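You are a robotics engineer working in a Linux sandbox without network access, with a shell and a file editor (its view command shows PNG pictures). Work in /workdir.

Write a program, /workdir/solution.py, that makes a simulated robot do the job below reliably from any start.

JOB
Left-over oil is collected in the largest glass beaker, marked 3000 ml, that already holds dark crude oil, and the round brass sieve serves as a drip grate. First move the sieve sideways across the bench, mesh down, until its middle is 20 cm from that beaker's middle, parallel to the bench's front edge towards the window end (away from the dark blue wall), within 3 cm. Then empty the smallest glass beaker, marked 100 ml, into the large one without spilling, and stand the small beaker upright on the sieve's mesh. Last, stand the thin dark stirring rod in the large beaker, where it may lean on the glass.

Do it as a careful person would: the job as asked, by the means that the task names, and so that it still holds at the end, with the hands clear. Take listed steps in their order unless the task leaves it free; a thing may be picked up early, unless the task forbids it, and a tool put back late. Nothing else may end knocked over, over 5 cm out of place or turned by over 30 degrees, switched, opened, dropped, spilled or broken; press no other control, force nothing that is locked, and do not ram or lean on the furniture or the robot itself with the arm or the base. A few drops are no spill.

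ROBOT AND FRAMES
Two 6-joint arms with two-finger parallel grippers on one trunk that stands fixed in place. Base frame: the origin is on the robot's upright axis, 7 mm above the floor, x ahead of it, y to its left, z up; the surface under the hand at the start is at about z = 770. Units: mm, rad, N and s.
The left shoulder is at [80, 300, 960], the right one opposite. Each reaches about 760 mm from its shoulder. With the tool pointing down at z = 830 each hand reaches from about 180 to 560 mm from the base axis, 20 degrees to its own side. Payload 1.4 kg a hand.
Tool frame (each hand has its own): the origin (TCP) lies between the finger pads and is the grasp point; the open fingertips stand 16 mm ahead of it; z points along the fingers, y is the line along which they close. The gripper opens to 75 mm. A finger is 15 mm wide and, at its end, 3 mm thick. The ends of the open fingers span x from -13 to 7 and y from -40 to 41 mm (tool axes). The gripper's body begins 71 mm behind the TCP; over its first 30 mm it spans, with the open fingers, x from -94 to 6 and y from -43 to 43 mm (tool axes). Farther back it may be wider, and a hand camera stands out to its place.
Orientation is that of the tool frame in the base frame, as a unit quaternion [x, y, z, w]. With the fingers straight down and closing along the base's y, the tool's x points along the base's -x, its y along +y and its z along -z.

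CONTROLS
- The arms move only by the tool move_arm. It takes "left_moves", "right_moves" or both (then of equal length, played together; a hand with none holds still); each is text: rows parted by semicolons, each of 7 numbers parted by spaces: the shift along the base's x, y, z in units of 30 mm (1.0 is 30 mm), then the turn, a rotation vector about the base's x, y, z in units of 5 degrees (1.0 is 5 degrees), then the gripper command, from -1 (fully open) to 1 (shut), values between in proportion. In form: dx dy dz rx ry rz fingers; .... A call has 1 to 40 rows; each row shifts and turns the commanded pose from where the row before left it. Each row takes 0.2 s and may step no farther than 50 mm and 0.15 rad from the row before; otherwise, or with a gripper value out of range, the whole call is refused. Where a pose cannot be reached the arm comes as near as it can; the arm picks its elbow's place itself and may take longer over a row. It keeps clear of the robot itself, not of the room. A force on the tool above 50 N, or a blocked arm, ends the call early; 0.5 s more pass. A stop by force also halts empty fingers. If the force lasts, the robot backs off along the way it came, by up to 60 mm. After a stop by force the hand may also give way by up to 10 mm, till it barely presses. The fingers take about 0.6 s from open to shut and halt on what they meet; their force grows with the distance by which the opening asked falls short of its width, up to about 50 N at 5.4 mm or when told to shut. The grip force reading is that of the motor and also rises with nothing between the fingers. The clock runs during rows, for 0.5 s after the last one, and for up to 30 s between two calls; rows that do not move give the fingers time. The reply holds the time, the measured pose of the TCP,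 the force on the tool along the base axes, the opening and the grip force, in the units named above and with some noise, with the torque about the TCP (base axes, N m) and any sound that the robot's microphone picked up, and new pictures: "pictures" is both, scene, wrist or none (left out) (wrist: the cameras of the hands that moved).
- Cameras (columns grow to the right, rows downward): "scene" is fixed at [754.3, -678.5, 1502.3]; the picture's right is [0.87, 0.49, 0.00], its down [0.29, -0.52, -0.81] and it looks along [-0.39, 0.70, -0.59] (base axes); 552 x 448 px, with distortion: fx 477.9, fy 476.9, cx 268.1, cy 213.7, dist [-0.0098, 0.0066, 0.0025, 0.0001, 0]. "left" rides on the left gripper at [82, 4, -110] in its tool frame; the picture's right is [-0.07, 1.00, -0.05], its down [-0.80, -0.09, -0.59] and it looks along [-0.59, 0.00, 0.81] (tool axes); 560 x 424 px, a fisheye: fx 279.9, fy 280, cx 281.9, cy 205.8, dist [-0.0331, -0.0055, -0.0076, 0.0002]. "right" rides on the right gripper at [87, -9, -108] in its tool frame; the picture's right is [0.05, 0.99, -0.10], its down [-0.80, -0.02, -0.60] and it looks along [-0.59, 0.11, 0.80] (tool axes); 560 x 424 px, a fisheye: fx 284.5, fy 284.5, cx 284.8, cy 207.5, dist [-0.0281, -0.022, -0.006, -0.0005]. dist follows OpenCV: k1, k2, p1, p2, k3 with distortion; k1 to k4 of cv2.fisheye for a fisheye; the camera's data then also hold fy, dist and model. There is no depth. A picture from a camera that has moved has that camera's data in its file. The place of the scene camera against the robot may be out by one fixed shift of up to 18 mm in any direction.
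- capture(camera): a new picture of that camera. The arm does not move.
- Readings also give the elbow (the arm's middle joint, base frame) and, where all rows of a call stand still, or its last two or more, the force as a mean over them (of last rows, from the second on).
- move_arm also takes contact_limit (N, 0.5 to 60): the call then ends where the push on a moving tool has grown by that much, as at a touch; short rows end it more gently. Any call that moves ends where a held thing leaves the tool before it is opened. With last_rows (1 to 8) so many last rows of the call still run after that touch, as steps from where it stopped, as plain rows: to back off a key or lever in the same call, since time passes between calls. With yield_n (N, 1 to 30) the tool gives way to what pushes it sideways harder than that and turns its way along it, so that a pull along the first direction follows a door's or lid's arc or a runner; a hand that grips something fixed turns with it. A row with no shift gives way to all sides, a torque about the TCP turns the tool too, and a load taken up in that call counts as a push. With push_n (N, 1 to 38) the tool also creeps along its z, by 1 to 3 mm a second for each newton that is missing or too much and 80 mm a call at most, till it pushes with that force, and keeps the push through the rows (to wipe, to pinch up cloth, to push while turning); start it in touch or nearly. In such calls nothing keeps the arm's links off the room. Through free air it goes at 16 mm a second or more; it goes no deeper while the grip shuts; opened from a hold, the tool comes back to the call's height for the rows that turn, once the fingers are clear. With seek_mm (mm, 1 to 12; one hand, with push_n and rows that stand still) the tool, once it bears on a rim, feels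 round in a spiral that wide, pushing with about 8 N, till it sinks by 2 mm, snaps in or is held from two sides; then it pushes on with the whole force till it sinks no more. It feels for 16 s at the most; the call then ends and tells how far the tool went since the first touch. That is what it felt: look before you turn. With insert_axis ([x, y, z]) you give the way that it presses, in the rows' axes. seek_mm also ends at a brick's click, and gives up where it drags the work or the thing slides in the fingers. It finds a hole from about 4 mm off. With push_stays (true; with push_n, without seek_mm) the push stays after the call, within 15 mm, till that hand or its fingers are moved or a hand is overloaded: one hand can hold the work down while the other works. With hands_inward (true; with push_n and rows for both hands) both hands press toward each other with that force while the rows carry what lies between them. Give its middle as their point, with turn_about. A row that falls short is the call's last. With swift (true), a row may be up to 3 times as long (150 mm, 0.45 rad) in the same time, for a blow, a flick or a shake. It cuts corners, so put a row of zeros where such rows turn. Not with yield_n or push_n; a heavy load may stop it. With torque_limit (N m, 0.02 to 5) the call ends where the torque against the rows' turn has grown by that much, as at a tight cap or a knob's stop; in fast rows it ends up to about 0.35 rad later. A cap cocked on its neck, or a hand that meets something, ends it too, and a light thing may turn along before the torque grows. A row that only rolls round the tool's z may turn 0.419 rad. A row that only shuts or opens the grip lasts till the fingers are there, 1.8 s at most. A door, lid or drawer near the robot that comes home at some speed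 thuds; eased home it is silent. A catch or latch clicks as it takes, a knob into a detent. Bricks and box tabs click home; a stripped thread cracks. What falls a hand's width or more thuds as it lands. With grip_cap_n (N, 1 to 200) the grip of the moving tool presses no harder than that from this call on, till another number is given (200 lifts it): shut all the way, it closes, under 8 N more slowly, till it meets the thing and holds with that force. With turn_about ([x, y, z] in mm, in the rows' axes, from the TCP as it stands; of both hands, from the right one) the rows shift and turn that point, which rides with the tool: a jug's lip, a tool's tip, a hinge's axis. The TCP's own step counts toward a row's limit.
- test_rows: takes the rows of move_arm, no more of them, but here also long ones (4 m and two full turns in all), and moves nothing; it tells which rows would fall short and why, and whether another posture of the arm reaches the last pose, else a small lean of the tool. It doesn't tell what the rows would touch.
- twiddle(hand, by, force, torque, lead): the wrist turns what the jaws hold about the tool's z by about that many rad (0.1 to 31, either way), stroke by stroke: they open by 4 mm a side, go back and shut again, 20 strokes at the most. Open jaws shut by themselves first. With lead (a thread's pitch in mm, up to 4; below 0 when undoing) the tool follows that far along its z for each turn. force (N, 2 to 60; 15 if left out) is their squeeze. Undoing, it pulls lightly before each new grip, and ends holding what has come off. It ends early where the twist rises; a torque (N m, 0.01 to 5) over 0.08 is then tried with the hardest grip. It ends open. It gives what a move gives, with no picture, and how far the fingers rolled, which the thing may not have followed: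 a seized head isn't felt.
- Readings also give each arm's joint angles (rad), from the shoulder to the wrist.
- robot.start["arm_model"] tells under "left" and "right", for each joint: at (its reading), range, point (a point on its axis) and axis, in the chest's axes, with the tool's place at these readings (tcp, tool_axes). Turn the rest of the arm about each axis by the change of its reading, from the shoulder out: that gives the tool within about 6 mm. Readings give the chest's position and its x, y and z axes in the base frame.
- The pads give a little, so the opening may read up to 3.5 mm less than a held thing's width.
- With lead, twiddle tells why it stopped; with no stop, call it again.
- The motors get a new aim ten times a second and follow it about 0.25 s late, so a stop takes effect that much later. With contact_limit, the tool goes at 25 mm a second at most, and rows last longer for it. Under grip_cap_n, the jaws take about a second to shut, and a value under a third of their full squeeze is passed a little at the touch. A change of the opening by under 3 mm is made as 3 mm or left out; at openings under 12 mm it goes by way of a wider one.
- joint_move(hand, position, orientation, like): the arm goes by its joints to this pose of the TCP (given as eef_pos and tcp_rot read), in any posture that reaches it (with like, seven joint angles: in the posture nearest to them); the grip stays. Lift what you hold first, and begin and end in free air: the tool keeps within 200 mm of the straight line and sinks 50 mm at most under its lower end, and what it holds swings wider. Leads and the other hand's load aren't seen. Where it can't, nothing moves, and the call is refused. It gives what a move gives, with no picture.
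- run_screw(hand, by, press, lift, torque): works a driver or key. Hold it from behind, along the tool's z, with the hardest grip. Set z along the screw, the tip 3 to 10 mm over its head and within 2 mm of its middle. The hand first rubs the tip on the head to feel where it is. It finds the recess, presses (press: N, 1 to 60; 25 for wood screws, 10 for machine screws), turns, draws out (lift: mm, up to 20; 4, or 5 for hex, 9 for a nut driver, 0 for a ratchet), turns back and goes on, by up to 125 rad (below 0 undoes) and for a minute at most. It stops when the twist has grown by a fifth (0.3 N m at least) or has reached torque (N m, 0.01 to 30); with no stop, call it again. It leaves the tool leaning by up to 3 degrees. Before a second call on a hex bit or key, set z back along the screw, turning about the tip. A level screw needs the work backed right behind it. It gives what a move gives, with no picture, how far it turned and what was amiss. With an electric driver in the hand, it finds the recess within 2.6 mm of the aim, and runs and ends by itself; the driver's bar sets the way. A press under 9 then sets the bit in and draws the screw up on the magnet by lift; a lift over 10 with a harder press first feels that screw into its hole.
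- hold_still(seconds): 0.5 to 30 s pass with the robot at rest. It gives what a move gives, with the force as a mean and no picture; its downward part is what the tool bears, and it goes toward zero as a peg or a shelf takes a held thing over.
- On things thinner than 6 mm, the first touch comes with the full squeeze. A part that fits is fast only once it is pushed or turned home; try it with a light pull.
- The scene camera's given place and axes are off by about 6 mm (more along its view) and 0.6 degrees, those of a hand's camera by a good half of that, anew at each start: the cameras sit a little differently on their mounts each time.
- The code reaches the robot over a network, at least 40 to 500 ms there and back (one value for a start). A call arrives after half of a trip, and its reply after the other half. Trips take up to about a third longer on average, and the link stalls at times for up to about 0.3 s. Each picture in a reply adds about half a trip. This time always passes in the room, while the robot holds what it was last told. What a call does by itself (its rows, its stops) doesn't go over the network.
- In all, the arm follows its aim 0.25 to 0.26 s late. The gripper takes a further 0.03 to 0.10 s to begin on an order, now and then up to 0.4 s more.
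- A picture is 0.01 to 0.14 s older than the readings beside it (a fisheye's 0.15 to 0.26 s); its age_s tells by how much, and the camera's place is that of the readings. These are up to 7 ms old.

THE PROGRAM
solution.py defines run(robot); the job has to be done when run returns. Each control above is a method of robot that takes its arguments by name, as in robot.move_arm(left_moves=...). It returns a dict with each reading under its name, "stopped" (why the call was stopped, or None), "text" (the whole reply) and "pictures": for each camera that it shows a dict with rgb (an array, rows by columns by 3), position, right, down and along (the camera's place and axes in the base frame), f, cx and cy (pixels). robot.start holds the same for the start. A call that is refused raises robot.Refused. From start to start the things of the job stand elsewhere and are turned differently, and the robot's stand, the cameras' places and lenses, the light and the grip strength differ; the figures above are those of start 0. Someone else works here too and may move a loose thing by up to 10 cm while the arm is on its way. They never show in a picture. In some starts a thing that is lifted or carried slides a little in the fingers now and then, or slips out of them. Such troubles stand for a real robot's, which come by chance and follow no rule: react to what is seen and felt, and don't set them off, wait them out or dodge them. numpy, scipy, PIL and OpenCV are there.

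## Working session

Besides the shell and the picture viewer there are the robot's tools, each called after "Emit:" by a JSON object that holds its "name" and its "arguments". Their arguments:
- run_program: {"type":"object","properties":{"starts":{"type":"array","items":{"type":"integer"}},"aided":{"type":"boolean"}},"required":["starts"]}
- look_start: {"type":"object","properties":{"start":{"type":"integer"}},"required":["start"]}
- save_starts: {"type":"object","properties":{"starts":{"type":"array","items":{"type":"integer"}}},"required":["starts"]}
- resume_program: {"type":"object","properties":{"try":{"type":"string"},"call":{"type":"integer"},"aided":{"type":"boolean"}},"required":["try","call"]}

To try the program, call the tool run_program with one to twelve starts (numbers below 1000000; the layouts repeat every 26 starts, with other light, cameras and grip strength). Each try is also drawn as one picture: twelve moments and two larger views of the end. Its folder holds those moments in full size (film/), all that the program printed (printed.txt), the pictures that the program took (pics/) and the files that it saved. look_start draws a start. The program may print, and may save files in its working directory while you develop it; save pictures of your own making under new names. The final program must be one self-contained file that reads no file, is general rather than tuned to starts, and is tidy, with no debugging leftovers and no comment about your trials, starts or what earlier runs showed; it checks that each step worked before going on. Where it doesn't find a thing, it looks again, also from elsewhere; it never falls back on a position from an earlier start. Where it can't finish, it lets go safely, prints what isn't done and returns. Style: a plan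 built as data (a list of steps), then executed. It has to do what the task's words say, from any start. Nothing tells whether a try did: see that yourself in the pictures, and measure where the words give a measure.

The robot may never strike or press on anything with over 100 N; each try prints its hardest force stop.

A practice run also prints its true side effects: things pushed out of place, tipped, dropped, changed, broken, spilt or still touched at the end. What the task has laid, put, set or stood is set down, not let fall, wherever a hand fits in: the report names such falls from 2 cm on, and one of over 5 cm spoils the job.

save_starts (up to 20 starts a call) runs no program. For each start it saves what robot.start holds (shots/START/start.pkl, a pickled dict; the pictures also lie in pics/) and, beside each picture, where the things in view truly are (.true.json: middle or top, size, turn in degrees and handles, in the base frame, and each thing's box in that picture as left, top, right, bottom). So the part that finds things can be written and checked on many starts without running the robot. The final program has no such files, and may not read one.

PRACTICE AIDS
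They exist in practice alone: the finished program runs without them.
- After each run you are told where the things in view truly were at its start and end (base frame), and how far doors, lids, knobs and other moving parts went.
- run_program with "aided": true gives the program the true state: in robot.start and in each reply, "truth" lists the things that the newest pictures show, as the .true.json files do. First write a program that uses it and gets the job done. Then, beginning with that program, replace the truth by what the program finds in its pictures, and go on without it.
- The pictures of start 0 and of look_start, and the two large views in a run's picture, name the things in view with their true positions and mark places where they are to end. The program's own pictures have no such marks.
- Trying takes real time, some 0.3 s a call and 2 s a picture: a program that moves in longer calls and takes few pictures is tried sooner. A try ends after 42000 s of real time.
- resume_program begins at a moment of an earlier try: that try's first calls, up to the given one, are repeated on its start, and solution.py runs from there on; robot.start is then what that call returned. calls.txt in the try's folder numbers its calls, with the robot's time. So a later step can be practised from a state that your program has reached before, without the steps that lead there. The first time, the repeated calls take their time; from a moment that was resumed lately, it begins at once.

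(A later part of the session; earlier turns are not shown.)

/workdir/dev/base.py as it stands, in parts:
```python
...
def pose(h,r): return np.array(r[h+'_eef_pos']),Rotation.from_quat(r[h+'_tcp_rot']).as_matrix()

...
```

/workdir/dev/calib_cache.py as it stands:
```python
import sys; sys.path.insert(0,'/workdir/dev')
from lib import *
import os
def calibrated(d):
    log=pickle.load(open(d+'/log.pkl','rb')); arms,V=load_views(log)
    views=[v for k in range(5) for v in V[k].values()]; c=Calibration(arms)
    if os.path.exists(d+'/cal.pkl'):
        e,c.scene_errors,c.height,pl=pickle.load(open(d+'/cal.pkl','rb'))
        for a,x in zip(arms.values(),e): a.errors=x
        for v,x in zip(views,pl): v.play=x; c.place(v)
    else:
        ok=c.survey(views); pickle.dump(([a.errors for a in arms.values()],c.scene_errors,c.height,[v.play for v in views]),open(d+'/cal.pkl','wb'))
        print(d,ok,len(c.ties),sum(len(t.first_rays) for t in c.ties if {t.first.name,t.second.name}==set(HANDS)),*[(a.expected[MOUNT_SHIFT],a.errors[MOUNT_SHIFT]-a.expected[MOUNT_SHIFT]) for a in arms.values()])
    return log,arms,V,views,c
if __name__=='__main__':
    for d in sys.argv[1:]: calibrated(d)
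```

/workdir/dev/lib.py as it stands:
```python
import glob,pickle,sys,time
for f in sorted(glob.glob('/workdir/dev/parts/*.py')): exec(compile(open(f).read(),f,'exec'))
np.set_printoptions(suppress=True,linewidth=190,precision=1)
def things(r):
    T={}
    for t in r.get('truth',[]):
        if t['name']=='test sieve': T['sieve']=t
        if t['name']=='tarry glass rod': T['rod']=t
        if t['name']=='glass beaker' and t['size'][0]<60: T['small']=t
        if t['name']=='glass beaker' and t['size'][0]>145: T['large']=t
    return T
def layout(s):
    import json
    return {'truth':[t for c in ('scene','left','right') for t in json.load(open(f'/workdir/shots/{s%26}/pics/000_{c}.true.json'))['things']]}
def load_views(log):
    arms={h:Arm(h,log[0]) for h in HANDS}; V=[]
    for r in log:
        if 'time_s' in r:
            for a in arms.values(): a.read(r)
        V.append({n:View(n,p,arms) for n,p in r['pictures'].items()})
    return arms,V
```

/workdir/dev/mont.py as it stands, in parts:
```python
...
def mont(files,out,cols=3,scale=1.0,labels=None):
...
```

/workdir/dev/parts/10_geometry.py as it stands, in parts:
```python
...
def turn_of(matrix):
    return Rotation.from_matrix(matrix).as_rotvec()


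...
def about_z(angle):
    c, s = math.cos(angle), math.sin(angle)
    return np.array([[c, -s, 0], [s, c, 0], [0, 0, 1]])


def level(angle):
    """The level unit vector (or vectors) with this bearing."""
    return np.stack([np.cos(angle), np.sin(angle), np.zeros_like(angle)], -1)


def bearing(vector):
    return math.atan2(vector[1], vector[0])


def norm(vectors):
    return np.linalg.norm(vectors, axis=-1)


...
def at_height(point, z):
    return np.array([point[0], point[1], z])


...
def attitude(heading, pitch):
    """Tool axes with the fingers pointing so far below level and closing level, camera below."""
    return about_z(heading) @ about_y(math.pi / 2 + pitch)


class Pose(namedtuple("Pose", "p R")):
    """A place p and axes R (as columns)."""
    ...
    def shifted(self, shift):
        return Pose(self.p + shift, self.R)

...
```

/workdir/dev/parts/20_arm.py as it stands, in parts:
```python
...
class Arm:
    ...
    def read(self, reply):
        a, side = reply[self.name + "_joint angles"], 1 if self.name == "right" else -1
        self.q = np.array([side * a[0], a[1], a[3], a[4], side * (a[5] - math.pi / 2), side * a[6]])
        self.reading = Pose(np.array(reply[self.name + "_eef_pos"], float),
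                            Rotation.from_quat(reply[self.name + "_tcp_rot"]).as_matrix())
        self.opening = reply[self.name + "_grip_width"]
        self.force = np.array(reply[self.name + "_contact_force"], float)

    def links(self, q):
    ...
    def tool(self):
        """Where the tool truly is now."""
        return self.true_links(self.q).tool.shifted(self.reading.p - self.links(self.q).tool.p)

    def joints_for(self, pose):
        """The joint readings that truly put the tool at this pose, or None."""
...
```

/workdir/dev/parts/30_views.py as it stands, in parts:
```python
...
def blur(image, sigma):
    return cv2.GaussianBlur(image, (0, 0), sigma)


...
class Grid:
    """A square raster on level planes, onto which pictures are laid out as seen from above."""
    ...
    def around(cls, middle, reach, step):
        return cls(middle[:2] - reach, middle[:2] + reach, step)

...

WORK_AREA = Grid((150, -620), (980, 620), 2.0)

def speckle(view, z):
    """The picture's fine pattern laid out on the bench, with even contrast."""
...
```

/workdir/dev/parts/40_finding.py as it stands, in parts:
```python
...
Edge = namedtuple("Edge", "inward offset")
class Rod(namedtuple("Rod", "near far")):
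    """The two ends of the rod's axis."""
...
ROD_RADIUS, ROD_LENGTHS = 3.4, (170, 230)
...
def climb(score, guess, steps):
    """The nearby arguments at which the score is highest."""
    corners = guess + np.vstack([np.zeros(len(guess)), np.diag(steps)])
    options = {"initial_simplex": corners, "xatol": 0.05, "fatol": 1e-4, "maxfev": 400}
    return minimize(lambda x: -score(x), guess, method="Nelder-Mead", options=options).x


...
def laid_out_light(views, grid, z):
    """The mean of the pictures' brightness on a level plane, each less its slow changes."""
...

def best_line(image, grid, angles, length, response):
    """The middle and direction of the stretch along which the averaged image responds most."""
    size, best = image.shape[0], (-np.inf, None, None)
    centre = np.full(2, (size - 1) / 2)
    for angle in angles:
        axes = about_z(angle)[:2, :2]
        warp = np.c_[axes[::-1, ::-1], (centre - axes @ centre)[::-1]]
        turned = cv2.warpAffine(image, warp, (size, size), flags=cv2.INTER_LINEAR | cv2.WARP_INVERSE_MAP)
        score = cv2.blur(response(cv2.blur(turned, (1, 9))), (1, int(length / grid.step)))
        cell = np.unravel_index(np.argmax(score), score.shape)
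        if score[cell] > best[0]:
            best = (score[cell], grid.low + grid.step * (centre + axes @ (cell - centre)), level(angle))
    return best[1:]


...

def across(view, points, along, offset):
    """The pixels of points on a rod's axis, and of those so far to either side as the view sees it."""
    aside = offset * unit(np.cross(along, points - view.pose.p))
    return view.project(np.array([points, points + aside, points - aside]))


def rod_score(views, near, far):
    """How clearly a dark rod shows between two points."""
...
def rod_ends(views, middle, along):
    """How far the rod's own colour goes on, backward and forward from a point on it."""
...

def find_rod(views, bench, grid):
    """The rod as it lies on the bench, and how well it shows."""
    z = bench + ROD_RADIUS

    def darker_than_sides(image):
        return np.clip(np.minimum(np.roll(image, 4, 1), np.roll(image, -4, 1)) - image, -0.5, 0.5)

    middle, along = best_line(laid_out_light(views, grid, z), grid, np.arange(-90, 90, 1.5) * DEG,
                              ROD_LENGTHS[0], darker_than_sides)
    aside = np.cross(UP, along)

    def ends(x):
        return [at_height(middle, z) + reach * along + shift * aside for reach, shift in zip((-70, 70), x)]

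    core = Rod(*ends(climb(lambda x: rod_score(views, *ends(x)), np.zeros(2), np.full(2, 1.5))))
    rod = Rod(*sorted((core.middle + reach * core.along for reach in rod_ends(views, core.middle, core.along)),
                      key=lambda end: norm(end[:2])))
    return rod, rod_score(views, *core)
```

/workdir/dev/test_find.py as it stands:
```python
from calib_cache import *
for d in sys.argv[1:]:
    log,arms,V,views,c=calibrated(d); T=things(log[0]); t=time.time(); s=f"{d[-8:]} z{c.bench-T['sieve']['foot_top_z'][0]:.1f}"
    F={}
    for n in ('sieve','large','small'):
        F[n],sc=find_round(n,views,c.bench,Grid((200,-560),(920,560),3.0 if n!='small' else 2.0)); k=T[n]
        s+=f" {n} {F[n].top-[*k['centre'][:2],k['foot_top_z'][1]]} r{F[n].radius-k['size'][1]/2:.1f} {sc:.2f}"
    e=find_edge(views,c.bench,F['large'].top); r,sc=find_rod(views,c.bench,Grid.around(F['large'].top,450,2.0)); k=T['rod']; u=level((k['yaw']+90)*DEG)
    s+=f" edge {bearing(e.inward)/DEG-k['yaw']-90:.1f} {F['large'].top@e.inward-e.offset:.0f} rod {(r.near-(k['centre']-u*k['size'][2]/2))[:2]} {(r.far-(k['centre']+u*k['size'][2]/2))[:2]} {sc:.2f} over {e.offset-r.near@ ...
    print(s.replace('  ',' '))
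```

View /workdir/start0/pics/000_scene.png

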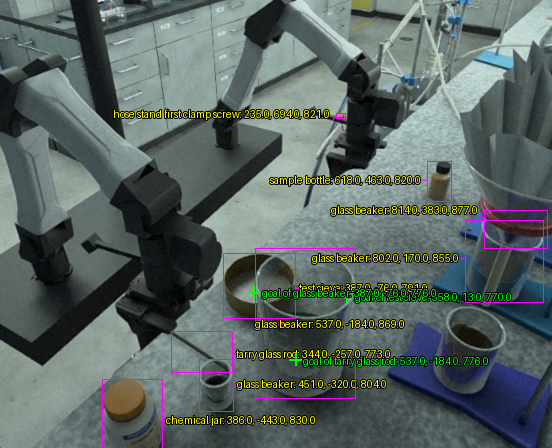

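```bash
cd /workdir && cat > dev/tab.py <<'E'
import sys; sys.path.insert(0,'/workdir/dev')
from lib import *
for s in range(26):
    T=things(layout(s)); 
    c=lambda n: np.array(T[n]['centre'][:2]) if n in T else np.array([np.nan]*2)
    yaw=T['rod']['yaw']+90 if 'rod' in T else np.nan
    goal=c('large')+200*level((yaw+90)*DEG)[:2]
    R=np.array([60,-300]); L=np.array([60,300])
    print(s,f"z{T['sieve']['foot_top_z'][0]:.0f} yaw{yaw:.0f}",'sv',c('sieve').round(),'lg',c('large').round(),'sm',c('small').round(),'rod',c('rod').round(),'goal',goal.round(),f"| L-sv {norm(c('sieve')-L):.0f} L-goal {norm(goal-L):.0f} R-goal {norm(goal-R):.0f} R-sm {norm(c('small')-R):.0f} R-lg {norm(c('large')-R):.0f} L-lg {norm(c('large')-L):.0f}")
E
python3 dev/tab.py | sed 's/\.//g;s/  */ /g'; cat dev/summ.py; python3 dev/summ.py 0 7
```

```text
0 z770 yaw-6 sv [387 -76] lg [ 537 -184] sm [ 451 -320] rod [ 344 -257] goal [558 15] | L-sv 498 L-goal 574 R-goal 589 R-sm 392 R-lg 491 L-lg 680
1 z828 yaw6 sv [435 -6] lg [606 -72] sm [ 555 -244] rod [ 422 -191] goal [585 127] | L-sv 484 L-goal 553 R-goal 677 R-sm 498 R-lg 592 L-lg 661
2 z824 yaw-7 sv [393 -71] lg [ 544 -177] sm [ 464 -330] rod [ 339 -250] goal [568 22] | L-sv 499 L-goal 580 R-goal 602 R-sm 405 R-lg 499 L-lg 680
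3 z790 yaw5 sv [433 -21] lg [ 603 -100] sm [ 565 -262] rod [ 426 -209] goal [586 99] | L-sv 492 L-goal 563 R-goal 660 R-sm 506 R-lg 579 L-lg 674
4 z825 yaw-2 sv [426 -79] lg [ 593 -168] sm [ 513 -326] rod [ 394 -260] goal [600 32] | L-sv 527 L-goal 603 R-goal 634 R-sm 454 R-lg 549 L-lg 709
5 z806 yaw5 sv [388 -19] lg [558 -95] sm [ 507 -267] rod [ 374 -210] goal [541 104] | L-sv 458 L-goal 519 R-goal 628 R-sm 448 R-lg 539 L-lg 636
6 z774 yaw-2 sv [446 -32] lg [ 605 -130] sm [ 524 -284] rod [ 416 -217] goal [612 70] | L-sv 509 L-goal 598 R-goal 664 R-sm 464 R-lg 571 L-lg 694
7 z786 yaw7 sv [533 88] lg [705 15] sm [ 677 -141] rod [ 531 -100] goal [681 214] | L-sv 518 L-goal 627 R-goal 806 R-sm 637 R-lg 718 L-lg 705
8 z780 yaw3 sv [456 -31] lg [ 622 -114] sm [ 588 -263] rod [ 443 -217] goal [612 86] | L-sv 516 L-goal 592 R-goal 673 R-sm 529 R-lg 592 L-lg 698
9 z801 yaw-3 sv [444 19] lg [601 -95] sm [ 544 -253] rod [ 407 -182] goal [611 105] | L-sv 476 L-goal 585 R-goal 684 R-sm 486 R-lg 579 L-lg 670
10 z787 yaw38 sv [539 130] lg [724 158] sm [775 -6] rod [636 -31] goal [601 316] | L-sv 508 L-goal 541 R-goal 819 R-sm 773 R-lg 807 L-lg 679
11 z826 yaw-1 sv [415 9] lg [570 -88] sm [ 518 -252] rod [ 372 -182] goal [573 112] | L-sv 459 L-goal 547 R-goal 658 R-sm 461 R-lg 552 L-lg 641
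12 z773 yaw-5 sv [385 -73] lg [ 538 -179] sm [ 452 -324] rod [ 345 -255] goal [555 20] | L-sv 495 L-goal 569 R-goal 590 R-sm 393 R-lg 493 L-lg 677
13 z806 yaw0 sv [462 25] lg [614 -71] sm [ 572 -226] rod [ 423 -166] goal [614 129] | L-sv 487 L-goal 580 R-goal 701 R-sm 517 R-lg 599 L-lg 667
14 z813 yaw-1 sv [461 33] lg [630 -79] sm [ 586 -244] rod [ 434 -174] goal [633 121] | L-sv 482 L-goal 601 R-goal 711 R-sm 529 R-lg 611 L-lg 685
15 z782 yaw-4 sv [552 -5] lg [ 708 -108] sm [ 624 -255] rod [ 517 -189] goal [722 92] | L-sv 579 L-goal 694 R-goal 769 R-sm 566 R-lg 676 L-lg 766
16 z787 yaw-5 sv [503 -22] lg [ 655 -129] sm [ 596 -283] rod [ 462 -204] goal [672 70] | L-sv 548 L-goal 654 R-goal 716 R-sm 536 R-lg 619 L-lg 734
17 z796 yaw-3 sv [379 1] lg [ 536 -110] sm [ 454 -263] rod [ 340 -195] goal [546 90] | L-sv 437 L-goal 530 R-goal 623 R-sm 396 R-lg 513 L-lg 628
18 z804 yaw6 sv [392 57] lg [562 -25] sm [ 534 -186] rod [ 381 -138] goal [541 174] | L-sv 411 L-goal 497 R-goal 675 R-sm 488 R-lg 572 L-lg 598
19 z805 yaw0 sv [413 14] lg [575 -67] sm [ 502 -232] rod [ 385 -163] goal [575 133] | L-sv 454 L-goal 541 R-goal 673 R-sm 447 R-lg 565 L-lg 632
20 z791 yaw0 sv [459 -23] lg [ 627 -107] sm [ 554 -260] rod [ 437 -204] goal [627 93] | L-sv 513 L-goal 604 R-goal 690 R-sm 496 R-lg 599 L-lg 698
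21 z824 yaw2 sv [406 -4] lg [568 -90] sm [ 501 -255] rod [ 376 -194] goal [561 110] | L-sv 461 L-goal 536 R-goal 647 R-sm 443 R-lg 550 L-lg 640
22 z768 yaw-1 sv [441 -3] lg [600 -98] sm [ 540 -250] rod [ 414 -187] goal [603 102] | L-sv 487 L-goal 578 R-goal 676 R-sm 483 R-lg 577 L-lg 671
23 z775 yaw1 sv [388 -44] lg [ 550 -134] sm [ 507 -289] rod [ 366 -229] goal [547 66] | L-sv 475 L-goal 540 R-goal 609 R-sm 447 R-lg 517 L-lg 655
24 z786 yaw-5 sv [571 -31] lg [ 724 -136] sm [ 667 -289] rod [ 532 -213] goal [741 63] | L-sv 609 L-goal 721 R-goal 772 R-sm 607 R-lg 684 L-lg 794
25 z784 yaw-4 sv [551 -7] lg [ 704 -111] sm [ 615 -256] rod [ 514 -190] goal [718 89] | L-sv 579 L-goal 691 R-goal 764 R-sm 557 R-lg 671 L-lg 764
import json,pickle,sys,numpy as np
for s in map(int,sys.argv[1:]):
    th={}
    for c in ['scene','right','left']:
        for t in json.load(open(f'shots/{s}/pics/000_{c}.true.json'))['things']:
            th[(t['name'],tuple(t.get('centre',t.get('top'))))]=t
    d=pickle.load(open(f'shots/{s}/start.pkl','rb'))
    print('---',s,'L',d['left_eef_pos'],'R',d['right_eef_pos'],'cam',d['pictures']['scene']['position'],d['pictures']['scene']['along'],d['pictures']['scene']['f'],d['pictures']['scene']['rgb'].shape)
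    for k,t in th.items():
        if 'moves' in t: continue
        if k[1][0]>820 or k[1][1]>550: continue
        print('   ',t['name'],[int(x) for x in k[1]],[int(x) for x in t.get('size')],t.get('yaw'))
--- 0 L [396.6, 299.8, 885.1] R [306.2, -300.8, 884.4] cam [ 754.3 -678.5 1502.3] [-0.3924  0.7038 -0.5922] 477.9 (448, 552, 3)
    test sieve [387, -76, 791] [146, 142, 44] -96.0
    long bench filter stretch [481, 119, 770] [388, 233] -96.0
    glass beaker [451, -320, 804] [50, 50, 70] -180.0
    glass beaker [537, -184, 869] [151, 151, 199] -36.0
    tarry glass rod [344, -257, 773] [7, 6, 194] -96.0
    chemical jar [386, -443, 830] [74, 74, 121] 113.0
    sample bottle [618, 463, 820] [50, 50, 102] -167.0
    glass beaker [814, 383, 877] [128, 128, 184] -76.0
    glass beaker [802, 170, 855] [105, 105, 141] -126.0
--- 7 L [400.0, 303.0, 885.2] R [397.8, -298.5, 884.2] cam [ 617.3 -496.4 1764.9] [-0.0673  0.5767 -0.8142] 600.6 (448, 552, 3)
    test sieve [533, 88, 808] [147, 143, 44] -83.0
    long bench filter stretch [581, 301, 786] [392, 235] -83.0
    glass beaker [677, -141, 822] [51, 51, 71] 112.0
    glass beaker [705, 15, 887] [153, 153, 201] -23.0
    tarry glass rod [531, -100, 790] [7, 7, 196] -83.0
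    foam tray [711, -356, 613] [255, 235, 69] -77.0
    big oil bottle [756, -481, 975] [183, 246, 377] -81.0
```

```bash
cd /workdir && export OMP_NUM_THREADS=1 OPENBLAS_NUM_THREADS=1 && cat > dev/t1.py <<'E'
from calib_cache import *
from mont import mont
ims=[]
for d in ['runs/007_start36','runs/007_start17','runs/007_start27']:
    log,arms,V,views,c=calibrated('/workdir/'+d); T=things(log[0])
    lm=np.array(T['large']['centre'],float)
    grid = Grid.around(lm - 200 * level(bearing(lm)), 400, 2.0)
    im=laid_out_light([v for v in views if v.arm],grid,c.bench)
    ims.append(np.dstack([np.clip(128+im*300,0,255).astype(np.uint8)]*3)[::-1,::-1])
    S=[speckle(v,c.bench) for v in views if v.arm]
    n=sum((s!=0).astype(np.float32) for s in S); tot=sum(S); sq=sum(s*s for s in S)
    agree=blur(tot*tot-sq,3)/(blur(sq*(n-1),3)+0.3)
    ims.append(np.dstack([np.clip(agree*300,0,255).astype(np.uint8)]*3)[::-1,::-1][:400,110:510])
mont(ims,'/workdir/view/m.png',2,1,None)
E
cd dev && python3 t1.py; cat mont.py
```

```text
import cv2,sys,numpy as np
def mont(files,out,cols=3,scale=1.0,labels=None):
    ims=[cv2.imread(f) if isinstance(f,str) else f for f in files]
    h=max(i.shape[0] for i in ims);w=max(i.shape[1] for i in ims)
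    rows=(len(ims)+cols-1)//cols
    M=np.zeros((rows*h,cols*w,3),np.uint8)
    for k,i in enumerate(ims):
        i=i.copy()
        if labels: cv2.putText(i,str(labels[k]),(5,20),0,0.7,(0,255,255),2)
        M[k//cols*h:k//cols*h+i.shape[0],k%cols*w:k%cols*w+i.shape[1]]=i
    if scale!=1: M=cv2.resize(M,None,fx=scale,fy=scale,interpolation=cv2.INTER_AREA if scale<1 else cv2.INTER_CUBIC)
    cv2.imwrite(out,M)
if __name__=='__main__':
    cam=sys.argv[1]; ss=sys.argv[2:]
    mont([f'shots/{s}/pics/000_{cam}.png' for s in ss],'view/m.png',labels=ss)
```

View /workdir/view/m.png

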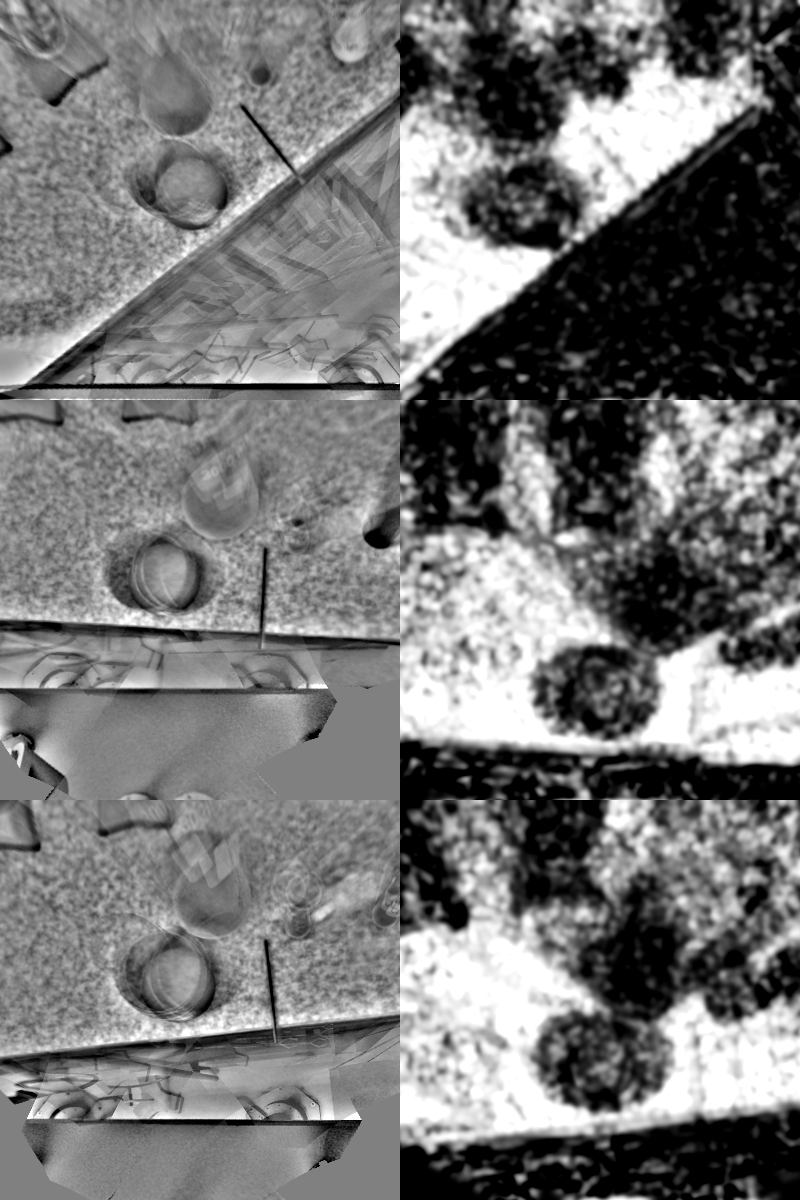

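```bash
cd /workdir && export OMP_NUM_THREADS=1 OPENBLAS_NUM_THREADS=1 && python3 - <<'E'
p='dev/parts/40_finding.py'; s=open(p).read()
a=s.index('def best_line('); b=s.index('def across(')
s=s[:a]+'''def bare_bench(views, bench):
    """For each cell of the work area, how well the views agree on the bench's speckle there."""
    flats = np.array([speckle(view, bench) for view in views])
    squares = (flats ** 2).sum(0)
    others = ((flats != 0).sum(0) - 1).astype(np.float32)
    return blur(flats.sum(0) ** 2 - squares, 3) / (blur(squares * others, 3) + 0.3)


def best_lines(image, grid, angles, length, response):
    """Middles and directions of the stretches along which the image responds most, best first."""
    size, found = max(image.shape), []
    centre, new_centre = (np.array(image.shape) - 1) / 2, np.full(2, (size - 1) / 2)
    for angle in angles:
        axes = about_z(angle)[:2, :2]
        warp = np.c_[axes[::-1, ::-1], (centre - axes @ new_centre)[::-1]]
        turned = cv2.warpAffine(image, warp, (size, size), flags=cv2.INTER_LINEAR | cv2.WARP_INVERSE_MAP)
        score = cv2.blur(response(cv2.blur(turned, (1, 9))), (1, int(length / grid.step)))
        cell = np.unravel_index(np.argmax(score), score.shape)
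        found.append((score[cell], grid.low + grid.step * (centre + axes @ (cell - new_centre)), level(angle)))
    peaks = [line for k, line in enumerate(found) if line[0] == max(f[0] for f in found[max(0, k - 6):k + 7])]
    return [line[1:] for line in sorted(peaks, key=lambda line: -line[0])]


def find_edge(views, bench):
    """The bench's front edge: a long step to brighter at the near border of the bare top."""
    def brighter_beyond(image):
        return np.clip(np.roll(image, 2, 1) - np.roll(image, -2, 1), -0.3, 0.3)

    views = [view for view in views if view.arm]
    bare = (blur(bare_bench(views, bench), 4) > 0.45).astype(np.float32)
    image = laid_out_light(views, WORK_AREA, bench) * blur(cv2.dilate(bare, np.ones((31, 31))), 5)
    middle, along = best_lines(image, WORK_AREA, np.arange(25, 155, 0.5) * DEG, 600, brighter_beyond)[0]
    inward = np.cross(along, UP)
    return Edge(inward, middle @ inward[:2])


'''+s[b:]
a=s.index('def find_rod(')
s=s[:a]+'''def find_rod(views, bench, grid):
    """The rod as it lies on the bench, and how well it shows."""
    z = bench + ROD_RADIUS

    def darker_than_sides(image):
        return np.clip(np.minimum(np.roll(image, 4, 1), np.roll(image, -4, 1)) - image, -0.5, 0.5)

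    def refined(middle, along):
        ends, aside = at_height(middle, z) + np.outer([-70, 70], along), np.cross(UP, along)
        shifts = climb(lambda x: rod_score(views, *(ends + np.outer(x, aside))), np.zeros(2), [1.5, 1.5])
        return Rod(*(ends + np.outer(shifts, aside)))

    lines = best_lines(laid_out_light(views, grid, z), grid, np.arange(-90, 90, 1.5) * DEG,
                       ROD_LENGTHS[0], darker_than_sides)
    core = max((refined(*line) for line in lines[:4]), key=lambda rod: rod_score(views, *rod))
    ends = core.middle + np.outer(rod_ends(views, core.middle, core.along), core.along)
    return Rod(*sorted(ends, key=lambda end: norm(end[:2]))), rod_score(views, *core)

'''
open(p,'w').write(s)
p='dev/test_find.py'; s=open(p).read()
s=s.replace("find_edge(views,c.bench,F['large'].top)","find_edge(views,c.bench)").replace("Grid.around(F['large'].top,450,2.0)","WORK_AREA")
open(p,'w').write(s)
E
cd dev; ls -d /workdir/runs/007_start* | xargs -P2 -n3 python3 test_find.py | sed 's/sieve.*edge/edge/'
```

```text
_start12 z1.4 edge -0.5 255 rod [ 0.8 -1.2] [ 1.8 -1.9] 0.53 over 27 t7
_start17 z0.9 edge -0.0 257 rod [ 4.5 -1.1] [ 2.5 -1.4] 0.49 over 30 t7
_start18 z2.1 edge -0.5 258 rod [ 1.4 -0.8] [ 1.5 -1.5] 0.63 over 31 t7
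7_start2 z1.7 edge 0.0 263 rod [ 0.5 -0.7] [ 1.4 -1.1] 0.61 over 33 t7
_start24 z1.2 edge 0.0 262 rod [ 2.5 -3.1] [ 1.7 -1. ] 0.60 over 17 t7
_start25 z0.7 edge 0.0 259 rod [ 0.5 -0.3] [ 1.5 -0.5] 0.53 over 23 t7
_start36 z2.6 edge 0.5 252 rod [ 0.2 -0. ] [1.2 1.9] 0.68 over 31 t7
7_start4 z0.5 edge 0.5 267 rod [-0.4 -1.8] [ 1.6 -0.7] 0.62 over 33 t7
7_start5 z1.9 edge 0.0 262 rod [ 1.4 -1. ] [0.2 1.2] 0.56 over 31 t7
_start26 z0.6 edge -0.5 254 rod [-0. -0.6] [ 1. -0.6] 0.51 over 26 t7
_start27 z1.7 edge 0.5 264 rod [-0.3 -1.6] [0.6 0. ] 0.65 over 35 t7
_start33 z1.7 edge -1.5 267 rod [-0.4 -0. ] [ 1.8 -0.8] 0.54 over 16 t7
```

```bash
cd /workdir && export OMP_NUM_THREADS=1 OPENBLAS_NUM_THREADS=1 && cat > dev/t1.py <<'E'
from calib_cache import *
from mont import mont
log,arms,V,views,c=calibrated('/workdir/runs/007_start5')
ims=[V[k][h].rgb.astype(np.uint8)[...,::-1] for h in ('left','right') for k in range(1,5)]
mont(ims,'/workdir/view/m.png',4,0.6,None)
for k in range(1,5):
    v=V[k]['right']; print(v.pose.p, v.pose.R[:,2].round(2)*100, arms['right'].links(v.postures[arms['right']][0]).tool.p)
E
cd dev && python3 t1.py
```

```text
[ 222.3 -284.3 1151.1] [ 77.  12. -62.] [ 323.7 -254.8 1065.2]
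[ 193.6 -171.6 1233.7] [ 81.  -8. -59.] [ 311.7 -174.6 1163.8]
[ 232.5 -310.1 1215.8] [ 37.  73. -57.] [ 272.9 -214.8 1125. ]
[ 311.2 -193.7 1165.3] [ 81.  38. -44.] [ 416.  -135.4 1102.3]
```

View /workdir/view/m.png

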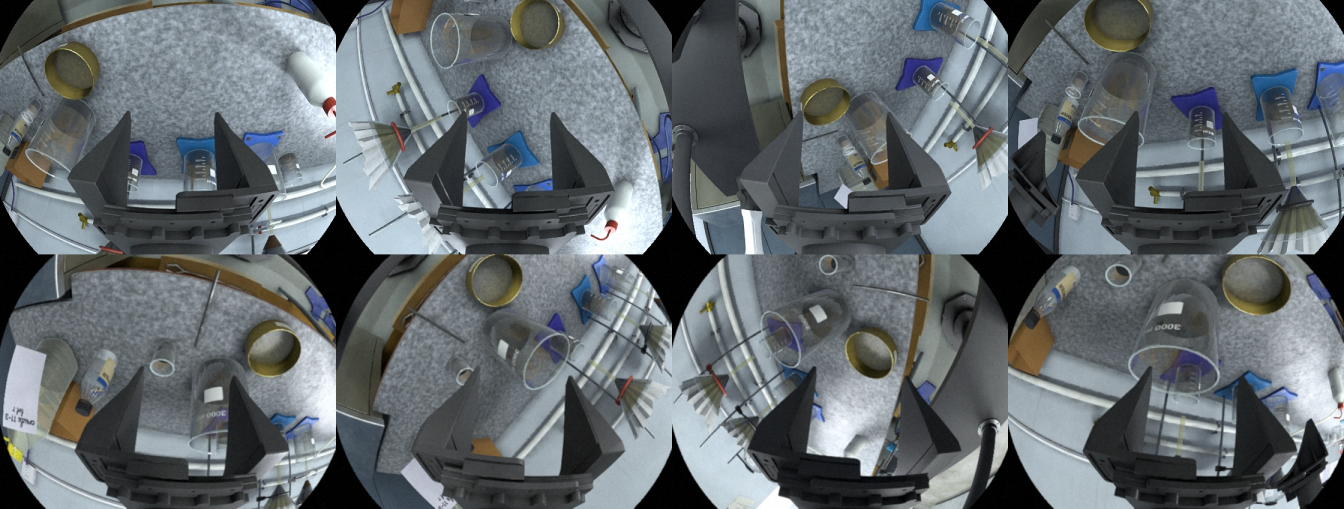

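```bash
cd /workdir && ls dev dev/parts && grep -n "def " dev/parts/40_finding.py && cat dev/base.py | sed -n 1,200p | grep -n "def jmove" -A22
```

```text
dev:
__pycache__
armgeo.py
base.py
calib_cache.py
fiterr.py
lib.py
mont.py
parts
reg.py
summ.py
t1.py
tab.py
test_find.py
truecam.py

dev/parts:
10_geometry.py
20_arm.py
30_views.py
40_finding.py
11:    def middle(self):
15:    def length(self):
19:    def along(self):
30:def brass(view):
40:def gleam(view, distance):
46:def seen_mean(views, values, points, least=0.3):
53:def climb(score, guess, steps):
60:def circle_kernel(radius, step):
67:def best_circle(views, images, grid, heights, radii, halo=0):
75:        def mean_around(radius):
90:def find_round(name, views, bench, grid, known=None):
105:    def outline(view, top, radius):
113:    def shape(x):
116:    def score(x):
131:def laid_out_light(views, grid, z):
142:def bare_bench(views, bench):
150:def best_lines(image, grid, angles, length, response):
165:def find_edge(views, bench):
167:    def brighter_beyond(image):
178:def across(view, points, along, offset):
184:def rod_score(views, near, far):
188:    def darkness(view):
196:def rod_ends(views, middle, along):
216:def find_rod(views, bench, grid):
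220:    def darker_than_sides(image):
223:    def refined(middle, along):
57:def jmove(robot,r,goals,g=-1,pictures='none'):
58-    n=1
59-    for h,q in goals.items():
60-        q0=joints(h,r); n=max(n,int(np.ceil(max(np.abs(q-q0).max()/0.07,np.linalg.norm(rotvec(fk(h,q)[1]@fk(h,q0)[1].T))/0.09))))
61-    rows={h:rows_for([fk(h,joints(h,r)+(q-joints(h,r))*(i+1)/n) for i in range(n)]+[fk(h,q)]*2,*pose(h,r),g) for h,q in goals.items()}
62-    for i in range(0,n+2,40):
63-        r=robot.move_arm(**{h+'_moves':';'.join(v[i:i+40]) for h,v in rows.items()},pictures=pictures if i+40>=n+2 else 'none')
64-    return r
```

```bash
cd /workdir && cat > solution.py <<'E'
import sys, pickle
sys.path.insert(0,'/workdir/dev')
from lib import *
def run(robot):
    arms={h:Arm(h,robot.start) for h in HANDS}; log=[]
    cq={h:arms[h].q.copy() for h in HANDS}
    def send(h,poses,g=-1,**k):
        a=arms[h]; rows=[]
        for p in poses:
            rows.append(' '.join(f'{v:.4f}' for v in [*(p.p-a.aim.p)/30,*turn_of(p.R@a.aim.R.T)/(5*DEG),g])); a.aim=p
        for i in range(0,len(rows),40): r=robot.move_arm(**{h+'_moves':';'.join(rows[i:i+40])},**k)
        a.read(r); return r
    def go(h,q,tag='',g=-1,**k):
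        a=arms[h]; n=int(max(abs(q-cq[h]).max()/0.06,norm(turn_of(a.links(q).tool.R@a.links(cq[h]).tool.R.T))/0.08))+1
        r=send(h,[a.links(cq[h]+(q-cq[h])*(i+1)/n).tool for i in range(n)],g,**k)
        log.append((h,tag,cq[h].copy(),q.copy(),a.q.copy(),a.force.copy(),r['stopped'],'out of reach' in r['text'],r['time_s'],a.reading.p-a.aim.p)); cq[h]=q.copy(); return r
    for h in HANDS:
        a=arms[h]; q=np.array([0,0,85,83,0,0])*DEG
        send(h,[a.aim.shifted(np.array([-6,0,30.])*k) for k in range(1,5)]); cq[h]=a.q.copy(); go(h,q)
    rng=np.random.default_rng(1); a=arms['right']; n=0
    while n<22:
        q=a.joints_for(Pose(np.array([rng.uniform(350,620),rng.uniform(-350,-100),rng.uniform(1100,1200)]),attitude(rng.uniform(-.4,.6),rng.uniform(25,60)*DEG)@about_z(rng.uniform(-1,1))))
        if q is None: continue
        n+=1; go('right',q,'far')
        if n%2: go('right',q,'still')
        else: go('right',q+rng.uniform(-2,2,6)*DEG,'near')
    a=arms['left']; z=things(robot.start)['sieve']['foot_top_z'][0]
    for x,pitch in ((560,35),):
        for dz in [120,40,30,25,20,16,12,8,4,0,-4,-8,-12,-16,-8,0,8,16,24,120]:
            r=go('left',a.joints_for(Pose(np.array([x,230,z+dz]),attitude(-.1,pitch*DEG))),f'press{dz}',1)
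            if r['stopped']: print(r['stopped']); break
    pickle.dump(log, open('log.pkl','wb'))
E
```

```text
(no output)
```

Emit:
{"name": "run_program", "arguments": {"starts": [13,20], "aided": true}}

```text
start 13: the program ran to its end; ended at 120 s after 68 calls; force stops 0; side effects: none; picture: runs/008_start13/film.png
truly, at the start (base frame, mm): test sieve middle [462.0, 25.0, 829.0], turned -96.0 degrees; long bench filter stretch top [525.0, 234.0, 806.0], turned -90.0 degrees; glass beaker middle [572.0, -226.0, 842.0], turned 102.0 degrees; glass beaker middle [614.0, -71.0, 909.0], turned -30.0 degrees; tarry glass rod middle [423.0, -166.0, 810.0], turned -90.0 degrees; reagent bottle middle [566.0, -397.0, 899.0], turned 168.0 degrees; chemical jar middle [772.0, -209.0, 869.0], turned -2.0 degrees; big oil bottle middle [603.0, -600.0, 999.0], turned -85.0 degrees
truly, at the end (base frame, mm): test sieve middle [462.0, 25.0, 829.0], turned -96.0 degrees; long bench filter stretch top [525.0, 234.0, 806.0], turned -90.0 degrees; glass beaker middle [572.0, -226.0, 842.0], turned 102.0 degrees; glass beaker middle [614.0, -71.0, 909.0], turned -30.0 degrees; tarry glass rod middle [423.0, -166.0, 810.0], turned -90.0 degrees; glass beaker middle [848.0, 319.0, 895.0], turned -120.0 degrees; middle filter stand middle [866.0, 319.0, 1138.0], turned -90.0 degrees; glass beaker middle [862.0, 60.0, 882.0], turned -120.0 degrees; corner filter stand middle [879.0, 60.0, 1114.0], turned -90.0 degrees; reagent bottle middle [566.0, -397.0, 899.0], turned 168.0 degrees; glass beaker middle [838.0, 539.0, 917.0], turned -70.0 degrees; filter funnel middle [843.0, 321.0, 1143.0], turned -90.0 degrees; separating funnel stopcock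 middle [806.0, 539.0, 1091.0], turned to 0.0 degrees (shut 0.0, open 90.0)
truly, parts that move: corner filter stand ring screw turns from 0 (shut) to 360 (open) degrees: 0 at the start, 0 to 0 on the way, 0 at the end; separating funnel stopcock turns from 0 (shut) to 90 (open) degrees: 0 at the start, 0 to 0 on the way, 0 at the end

start 20: the program ran to its end; ended at 133 s after 68 calls; force stops 0; side effects: none; picture: runs/008_start20/film.png
truly, at the start (base frame, mm): test sieve middle [459.0, -23.0, 814.0], turned -84.0 degrees; long bench filter stretch top [535.0, 197.0, 791.0], turned -90.0 degrees; glass beaker middle [554.0, -260.0, 827.0], turned 89.0 degrees; glass beaker middle [627.0, -107.0, 893.0], turned -30.0 degrees; tarry glass rod middle [437.0, -204.0, 794.0], turned -90.0 degrees; specimen jar middle [528.0, 540.0, 856.0], turned -149.0 degrees; sample bottle cap middle [691.0, -367.0, 888.0], turned 54.0 degrees; sample bottle middle [691.0, -367.0, 842.0], turned 54.0 degrees; big oil bottle middle [615.0, -627.0, 983.0], turned -87.0 degrees
truly, at the end (base frame, mm): test sieve middle [459.0, -23.0, 814.0], turned -84.0 degrees; long bench filter stretch top [535.0, 197.0, 791.0], turned -90.0 degrees; glass beaker middle [554.0, -260.0, 827.0], turned 89.0 degrees; glass beaker middle [627.0, -107.0, 893.0], turned -30.0 degrees; tarry glass rod middle [437.0, -204.0, 794.0], turned -90.0 degrees; glass beaker middle [857.0, 287.0, 879.0], turned -120.0 degrees; specimen jar middle [528.0, 540.0, 856.0], turned -149.0 degrees; middle filter stand middle [875.0, 287.0, 1123.0], turned -90.0 degrees; glass beaker middle [873.0, 28.0, 867.0], turned -120.0 degrees; glass beaker middle [844.0, 506.0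, 902.0], turned -70.0 degrees; corner filter stand middle [891.0, 28.0, 1099.0], turned -90.0 degrees; separating funnel stopcock middle [812.0, 506.0, 1076.0], turned to 0.0 degrees (shut 0.0, open 90.0); filter funnel middle [851.0, 288.0, 1127.0], turned -90.0 degrees; sample bottle cap middle [691.0, -367.0, 888.0], turned 54.0 degrees
truly, parts that move: corner filter stand ring screw turns from 0 (shut) to 360 (open) degrees: 0 at the start, 0 to 0 on the way, 0 at the end; separating funnel stopcock turns from 0 (shut) to 90 (open) degrees: 0 at the start, 0 to 0 on the way, 0 at the end
```

```bash
cd /workdir && cat > dev/t1.py <<'E'
from lib import *
np.set_printoptions(precision=2)
for d in ('008_start13','008_start20'):
    log=pickle.load(open(f'/workdir/runs/{d}/log.pkl','rb'))
    if d.endswith('13'):
      for h,tag,q0,q1,m,f,st,oor,t,e in log[2:14]: print(tag,'dq',((q1-q0)/DEG).round(0),'err',(m-q1)/DEG,e.round(1),f)
    L=[l for l in log if l[1] in('far','near') and l[0]=='right']
    for j in range(6):
        dq=np.array([(l[3]-l[2])[j]/DEG for l in L]); er=np.array([(l[4]-l[3])[j]/DEG for l in L]); ok=abs(dq)>1.0
        A=np.c_[np.sign(dq),np.ones(len(dq))][ok]; x=np.linalg.lstsq(A,er[ok],rcond=None)[0]; print(j,x,'res',(er[ok]-A@x).std().round(2),end=' | ')
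    print()
    for h,tag,q0,q1,m,f,st,oor,t,e in log:
        if tag.startswith('press'): print(tag,e.round(1),f,(m-q1)/DEG)
E
cd dev; python3 t1.py
```

```text
far dq [ 22.   7.  -4. -45.  -7. -14.] err [-0.3  -0.07 -0.17  0.66  0.21  0.18] [-0.7 -3.3 -0.3] [2.7 0.3 1.7]
still dq [0. 0. 0. 0. 0. 0.] err [-0.3  -0.07 -0.17  0.6   0.21  0.3 ] [-0.4 -3.3 -0.2] [-0.7 -0.2 -0.3]
far dq [  8. -14.  15.  -4.  31.  17.] err [-0.13  0.43 -0.28  0.07 -0.26 -0.41] [ 1.4  0.2 -0.8] [3.8 1.5 3.2]
near dq [-1. -1.  1. -1. -0.  2.] err [ 0.26  0.4  -0.42  0.55 -0.2  -0.32] [-0.3  2.  -1.5] [2.6 3.2 3.3]
far dq [-14.  34. -43.  10.  -4.  60.] err [ 0.12 -0.33  0.01  0.24  0.16 -0.17] [-2.2  0.1  2.1] [0.9 0.7 0.6]
still dq [0. 0. 0. 0. 0. 0.] err [ 0.12 -0.39  0.07  0.24  0.16 -0.06] [-2.2  0.3  2. ] [-1.9  0.  -1.4]
far dq [-29.  -4. -10.  34. -42. -45.] err [ 0.11  0.42  0.1  -0.77  0.26  0.47] [ 3.9 -0.2 -2.5] [ 6.5 -1.1  5. ]
near dq [-2.  0. -0. -2.  1.  1.] err [ 0.06  0.19  0.38  0.07 -0.19 -0.37] [ 0.2  0.7 -3.8] [ 1.5 -0.2  2.2]
far dq [13. -1. -2. -4. 16.  1.] err [-0.23  0.64 -0.1   0.75 -0.35 -0.29] [ 0.1 -1.1 -6.1] [-3.7 -0.8 -6.5]
still dq [0. 0. 0. 0. 0. 0.] err [-0.23  0.64 -0.22  0.75 -0.41 -0.29] [ 0.1 -0.9 -5.7] [-1.1 -1.1 -2.3]
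far dq [ 23. -36.  52. -28.   5.  11.] err [-0.4   0.55 -0.65  0.61 -0.64 -0.35] [ 0.7 -0.6 -0.8] [3.  0.1 3.9]
near dq [-1. -2.  1.  1.  2. -0.] err [ 0.15  0.11 -0.18 -0.61 -0.43 -0.23] [1.2 2.8 2.1] [0.8 1.4 0.8]
0 [-0.23 -0.18] res 0.13 | 1 [-0.38 -0.  ] res 0.22 | 2 [-0.42 -0.04] res 0.29 | 3 [-0.45  0.11] res 0.3 | 4 [-0.28 -0.23] res 0.15 | 5 [-0.3   0.01] res 0.1 | 
press120 [0.3 2.1 5.6] [1.2 1.6 0.7] [ 0.33 -0.57 -0.42  0.76  0.2   0.18]
press40 [1.6 1.1 5.1] [0.3 0.5 1.9] [ 0.22 -0.55 -0.44  0.69  0.31  0.18]
press30 [1.1 0.9 4.8] [-2.3  2.1  2.3] [ 0.22 -0.62 -0.4   0.95  0.2   0.18]
press25 [2.  1.3 5.2] [2.6 0.  2. ] [ 0.22 -0.5  -0.6   0.81  0.31  0.18]
press20 [1.7 1.1 5.4] [0.4 0.4 2.5] [ 0.22 -0.63 -0.39  0.83  0.2   0.18]
press16 [1.6 0.5 4.6] [1.7 0.7 2.5] [ 0.16 -0.49 -0.51  0.82  0.31  0.18]
press12 [2.4 0.6 5.6] [-0.2  0.3  2.4] [ 0.16 -0.59 -0.52  0.81  0.31  0.18]
press8 [2.1 0.3 8.1] [-1.2  2.   3.5] [ 0.16 -0.93 -0.45  0.9   0.2   0.18]
press4 [ 2.1  0.4 11.7] [-2.9  1.1  5.9] [ 0.16 -1.62 -0.42  1.39  0.2   0.18]
press0 [ 2.3  0.3 15.3] [-6.1  1.9 10.4] [ 0.16 -2.26 -0.32  1.76  0.08  0.18]
press-4 [ 2.3  0.4 19.1] [-5.8  1.8 10.9] [ 0.16 -2.96 -0.38  2.52  0.08  0.18]
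press-8 [ 2.2  0.6 22.6] [-9.1  2.5 15.2] [ 0.16 -3.56 -0.42  3.16  0.08  0.18]
press-12 [ 2.2  0.6 26.2] [-10.2   2.3  18. ] [ 0.16 -4.16 -0.45  3.91  0.08  0.18]
press-16 [ 2.3  0.5 30. ] [-10.    1.9  21.4] [ 0.16 -4.89 -0.47  4.54  0.08  0.18]
press-8 [ 2.5  0.7 22.5] [-9.3  1.4 17.7] [ 0.16 -3.56 -0.42  3.16  0.08  0.18]
press0 [ 2.2  0.5 15.3] [-7.   1.5  9.1] [ 0.16 -2.26 -0.32  1.76  0.08  0.18]
press8 [2.5 1.  7.9] [-2.7  0.4  3.4] [ 0.16 -0.93 -0.22  0.39 -0.03  0.18]
press16 [2.5 0.8 0.5] [-0.3  0.4 -2.5] [ 0.16  0.31  0.   -0.95 -0.03  0.18]
press24 [-1.2  1.4 -6.7] [ 0.9  0.7 -2.7] [ 0.16  0.94  0.27 -0.77  0.08  0.18]
press120 [-1.1  1.  -8.8] [ 0.8  0.3 -3.2] [ 0.16  0.92  0.15 -0.15 -0.03  0.18]
0 [-0.13 -0.13] res 0.26 | 1 [-0.45  0.02] res 0.38 | 2 [-0.36 -0.29] res 0.68 | 3 [-0.26  0.31] res 0.46 | 4 [-0.36 -0.07] res 0.37 | 5 [-0.44 -0.02] res 0.22 | 
press120 [0.6 1.8 5.6] [-2.8  1.1  1.3] [ 0.19 -0.49 -0.57  0.94 -0.05  0.17]
press40 [2.6 2.8 6.6] [ 0.2 -1.   3. ] [ 0.31 -0.61 -0.64  1.07 -0.05  0.17]
press30 [2.7 2.5 6.2] [-0.8 -0.1  2.2] [ 0.31 -0.66 -0.81  1.17 -0.05  0.17]
press25 [2.9 1.2 6.7] [-1.   0.9  2.9] [ 0.13 -0.7  -0.72  1.06 -0.11  0.17]
press20 [2.7 1.1 6. ] [ 3.2 -0.4  0.7] [ 0.13 -0.64 -0.66  1.   -0.11  0.17]
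press16 [2.8 1.3 6.3] [0.9 0.6 1.5] [ 0.13 -0.65 -0.62  0.97 -0.11  0.17]
press12 [2.2 0.8 5. ] [-1.2  0.1  2.1] [ 0.02 -0.55 -0.57  1.05 -0.11  0.17]
press8 [2.4 1.1 5.3] [-0.6  0.2  1.7] [ 0.13 -0.69 -0.62  1.12 -0.11  0.17]
press4 [2.7 1.2 8. ] [-0.2  0.4  4.2] [ 0.13 -1.   -0.54  1.35 -0.11  0.17]
press0 [ 2.5  1.  11.9] [-1.3  0.2  6.2] [ 0.13 -1.73 -0.56  1.98 -0.11  0.17]
press-4 [ 2.7  1.5 15.7] [-4.5  1.3  8.9] [ 0.13 -2.46 -0.56  2.72 -0.11  0.17]
press-8 [ 2.7  1.6 19.6] [-4.4  0.7 13.7] [ 0.13 -3.08 -0.55  3.33 -0.11  0.17]
press-12 [ 3.   1.6 23.3] [-8.5  1.2 18.4] [ 0.13 -3.83 -0.53  4.05 -0.11  0.17]
press-16 [ 3.   1.6 27.1] [-9.1  1.3 20.9] [ 0.13 -4.58 -0.61  4.76 -0.11  0.17]
press-8 [ 3.   1.7 19.4] [-4.8  0.4 15.3] [ 0.13 -3.08 -0.67  3.45 -0.11  0.17]
press0 [ 2.9  1.5 11.7] [-1.5  1.3  8.8] [ 0.13 -1.73 -0.67  2.1  -0.11  0.17]
press8 [2.7 1.1 4.5] [4.6 0.  0.5] [ 0.13 -0.34 -0.5   0.72 -0.11  0.17]
press16 [ 0.8  1.  -4.4] [ 3.5 -0.1 -3.1] [ 0.13  0.84 -0.51  0.06 -0.11  0.17]
press24 [ 1.2  0.5 -2.8] [ 2.9  0.  -1.8] [ 0.02  0.62 -0.23 -0.46 -0.11  0.17]
press120 [-1.9  0.9 -8.4] [ 4.  -0.2 -3.8] [ 0.02  0.77  0.29 -0.26 -0.11  0.17]
```

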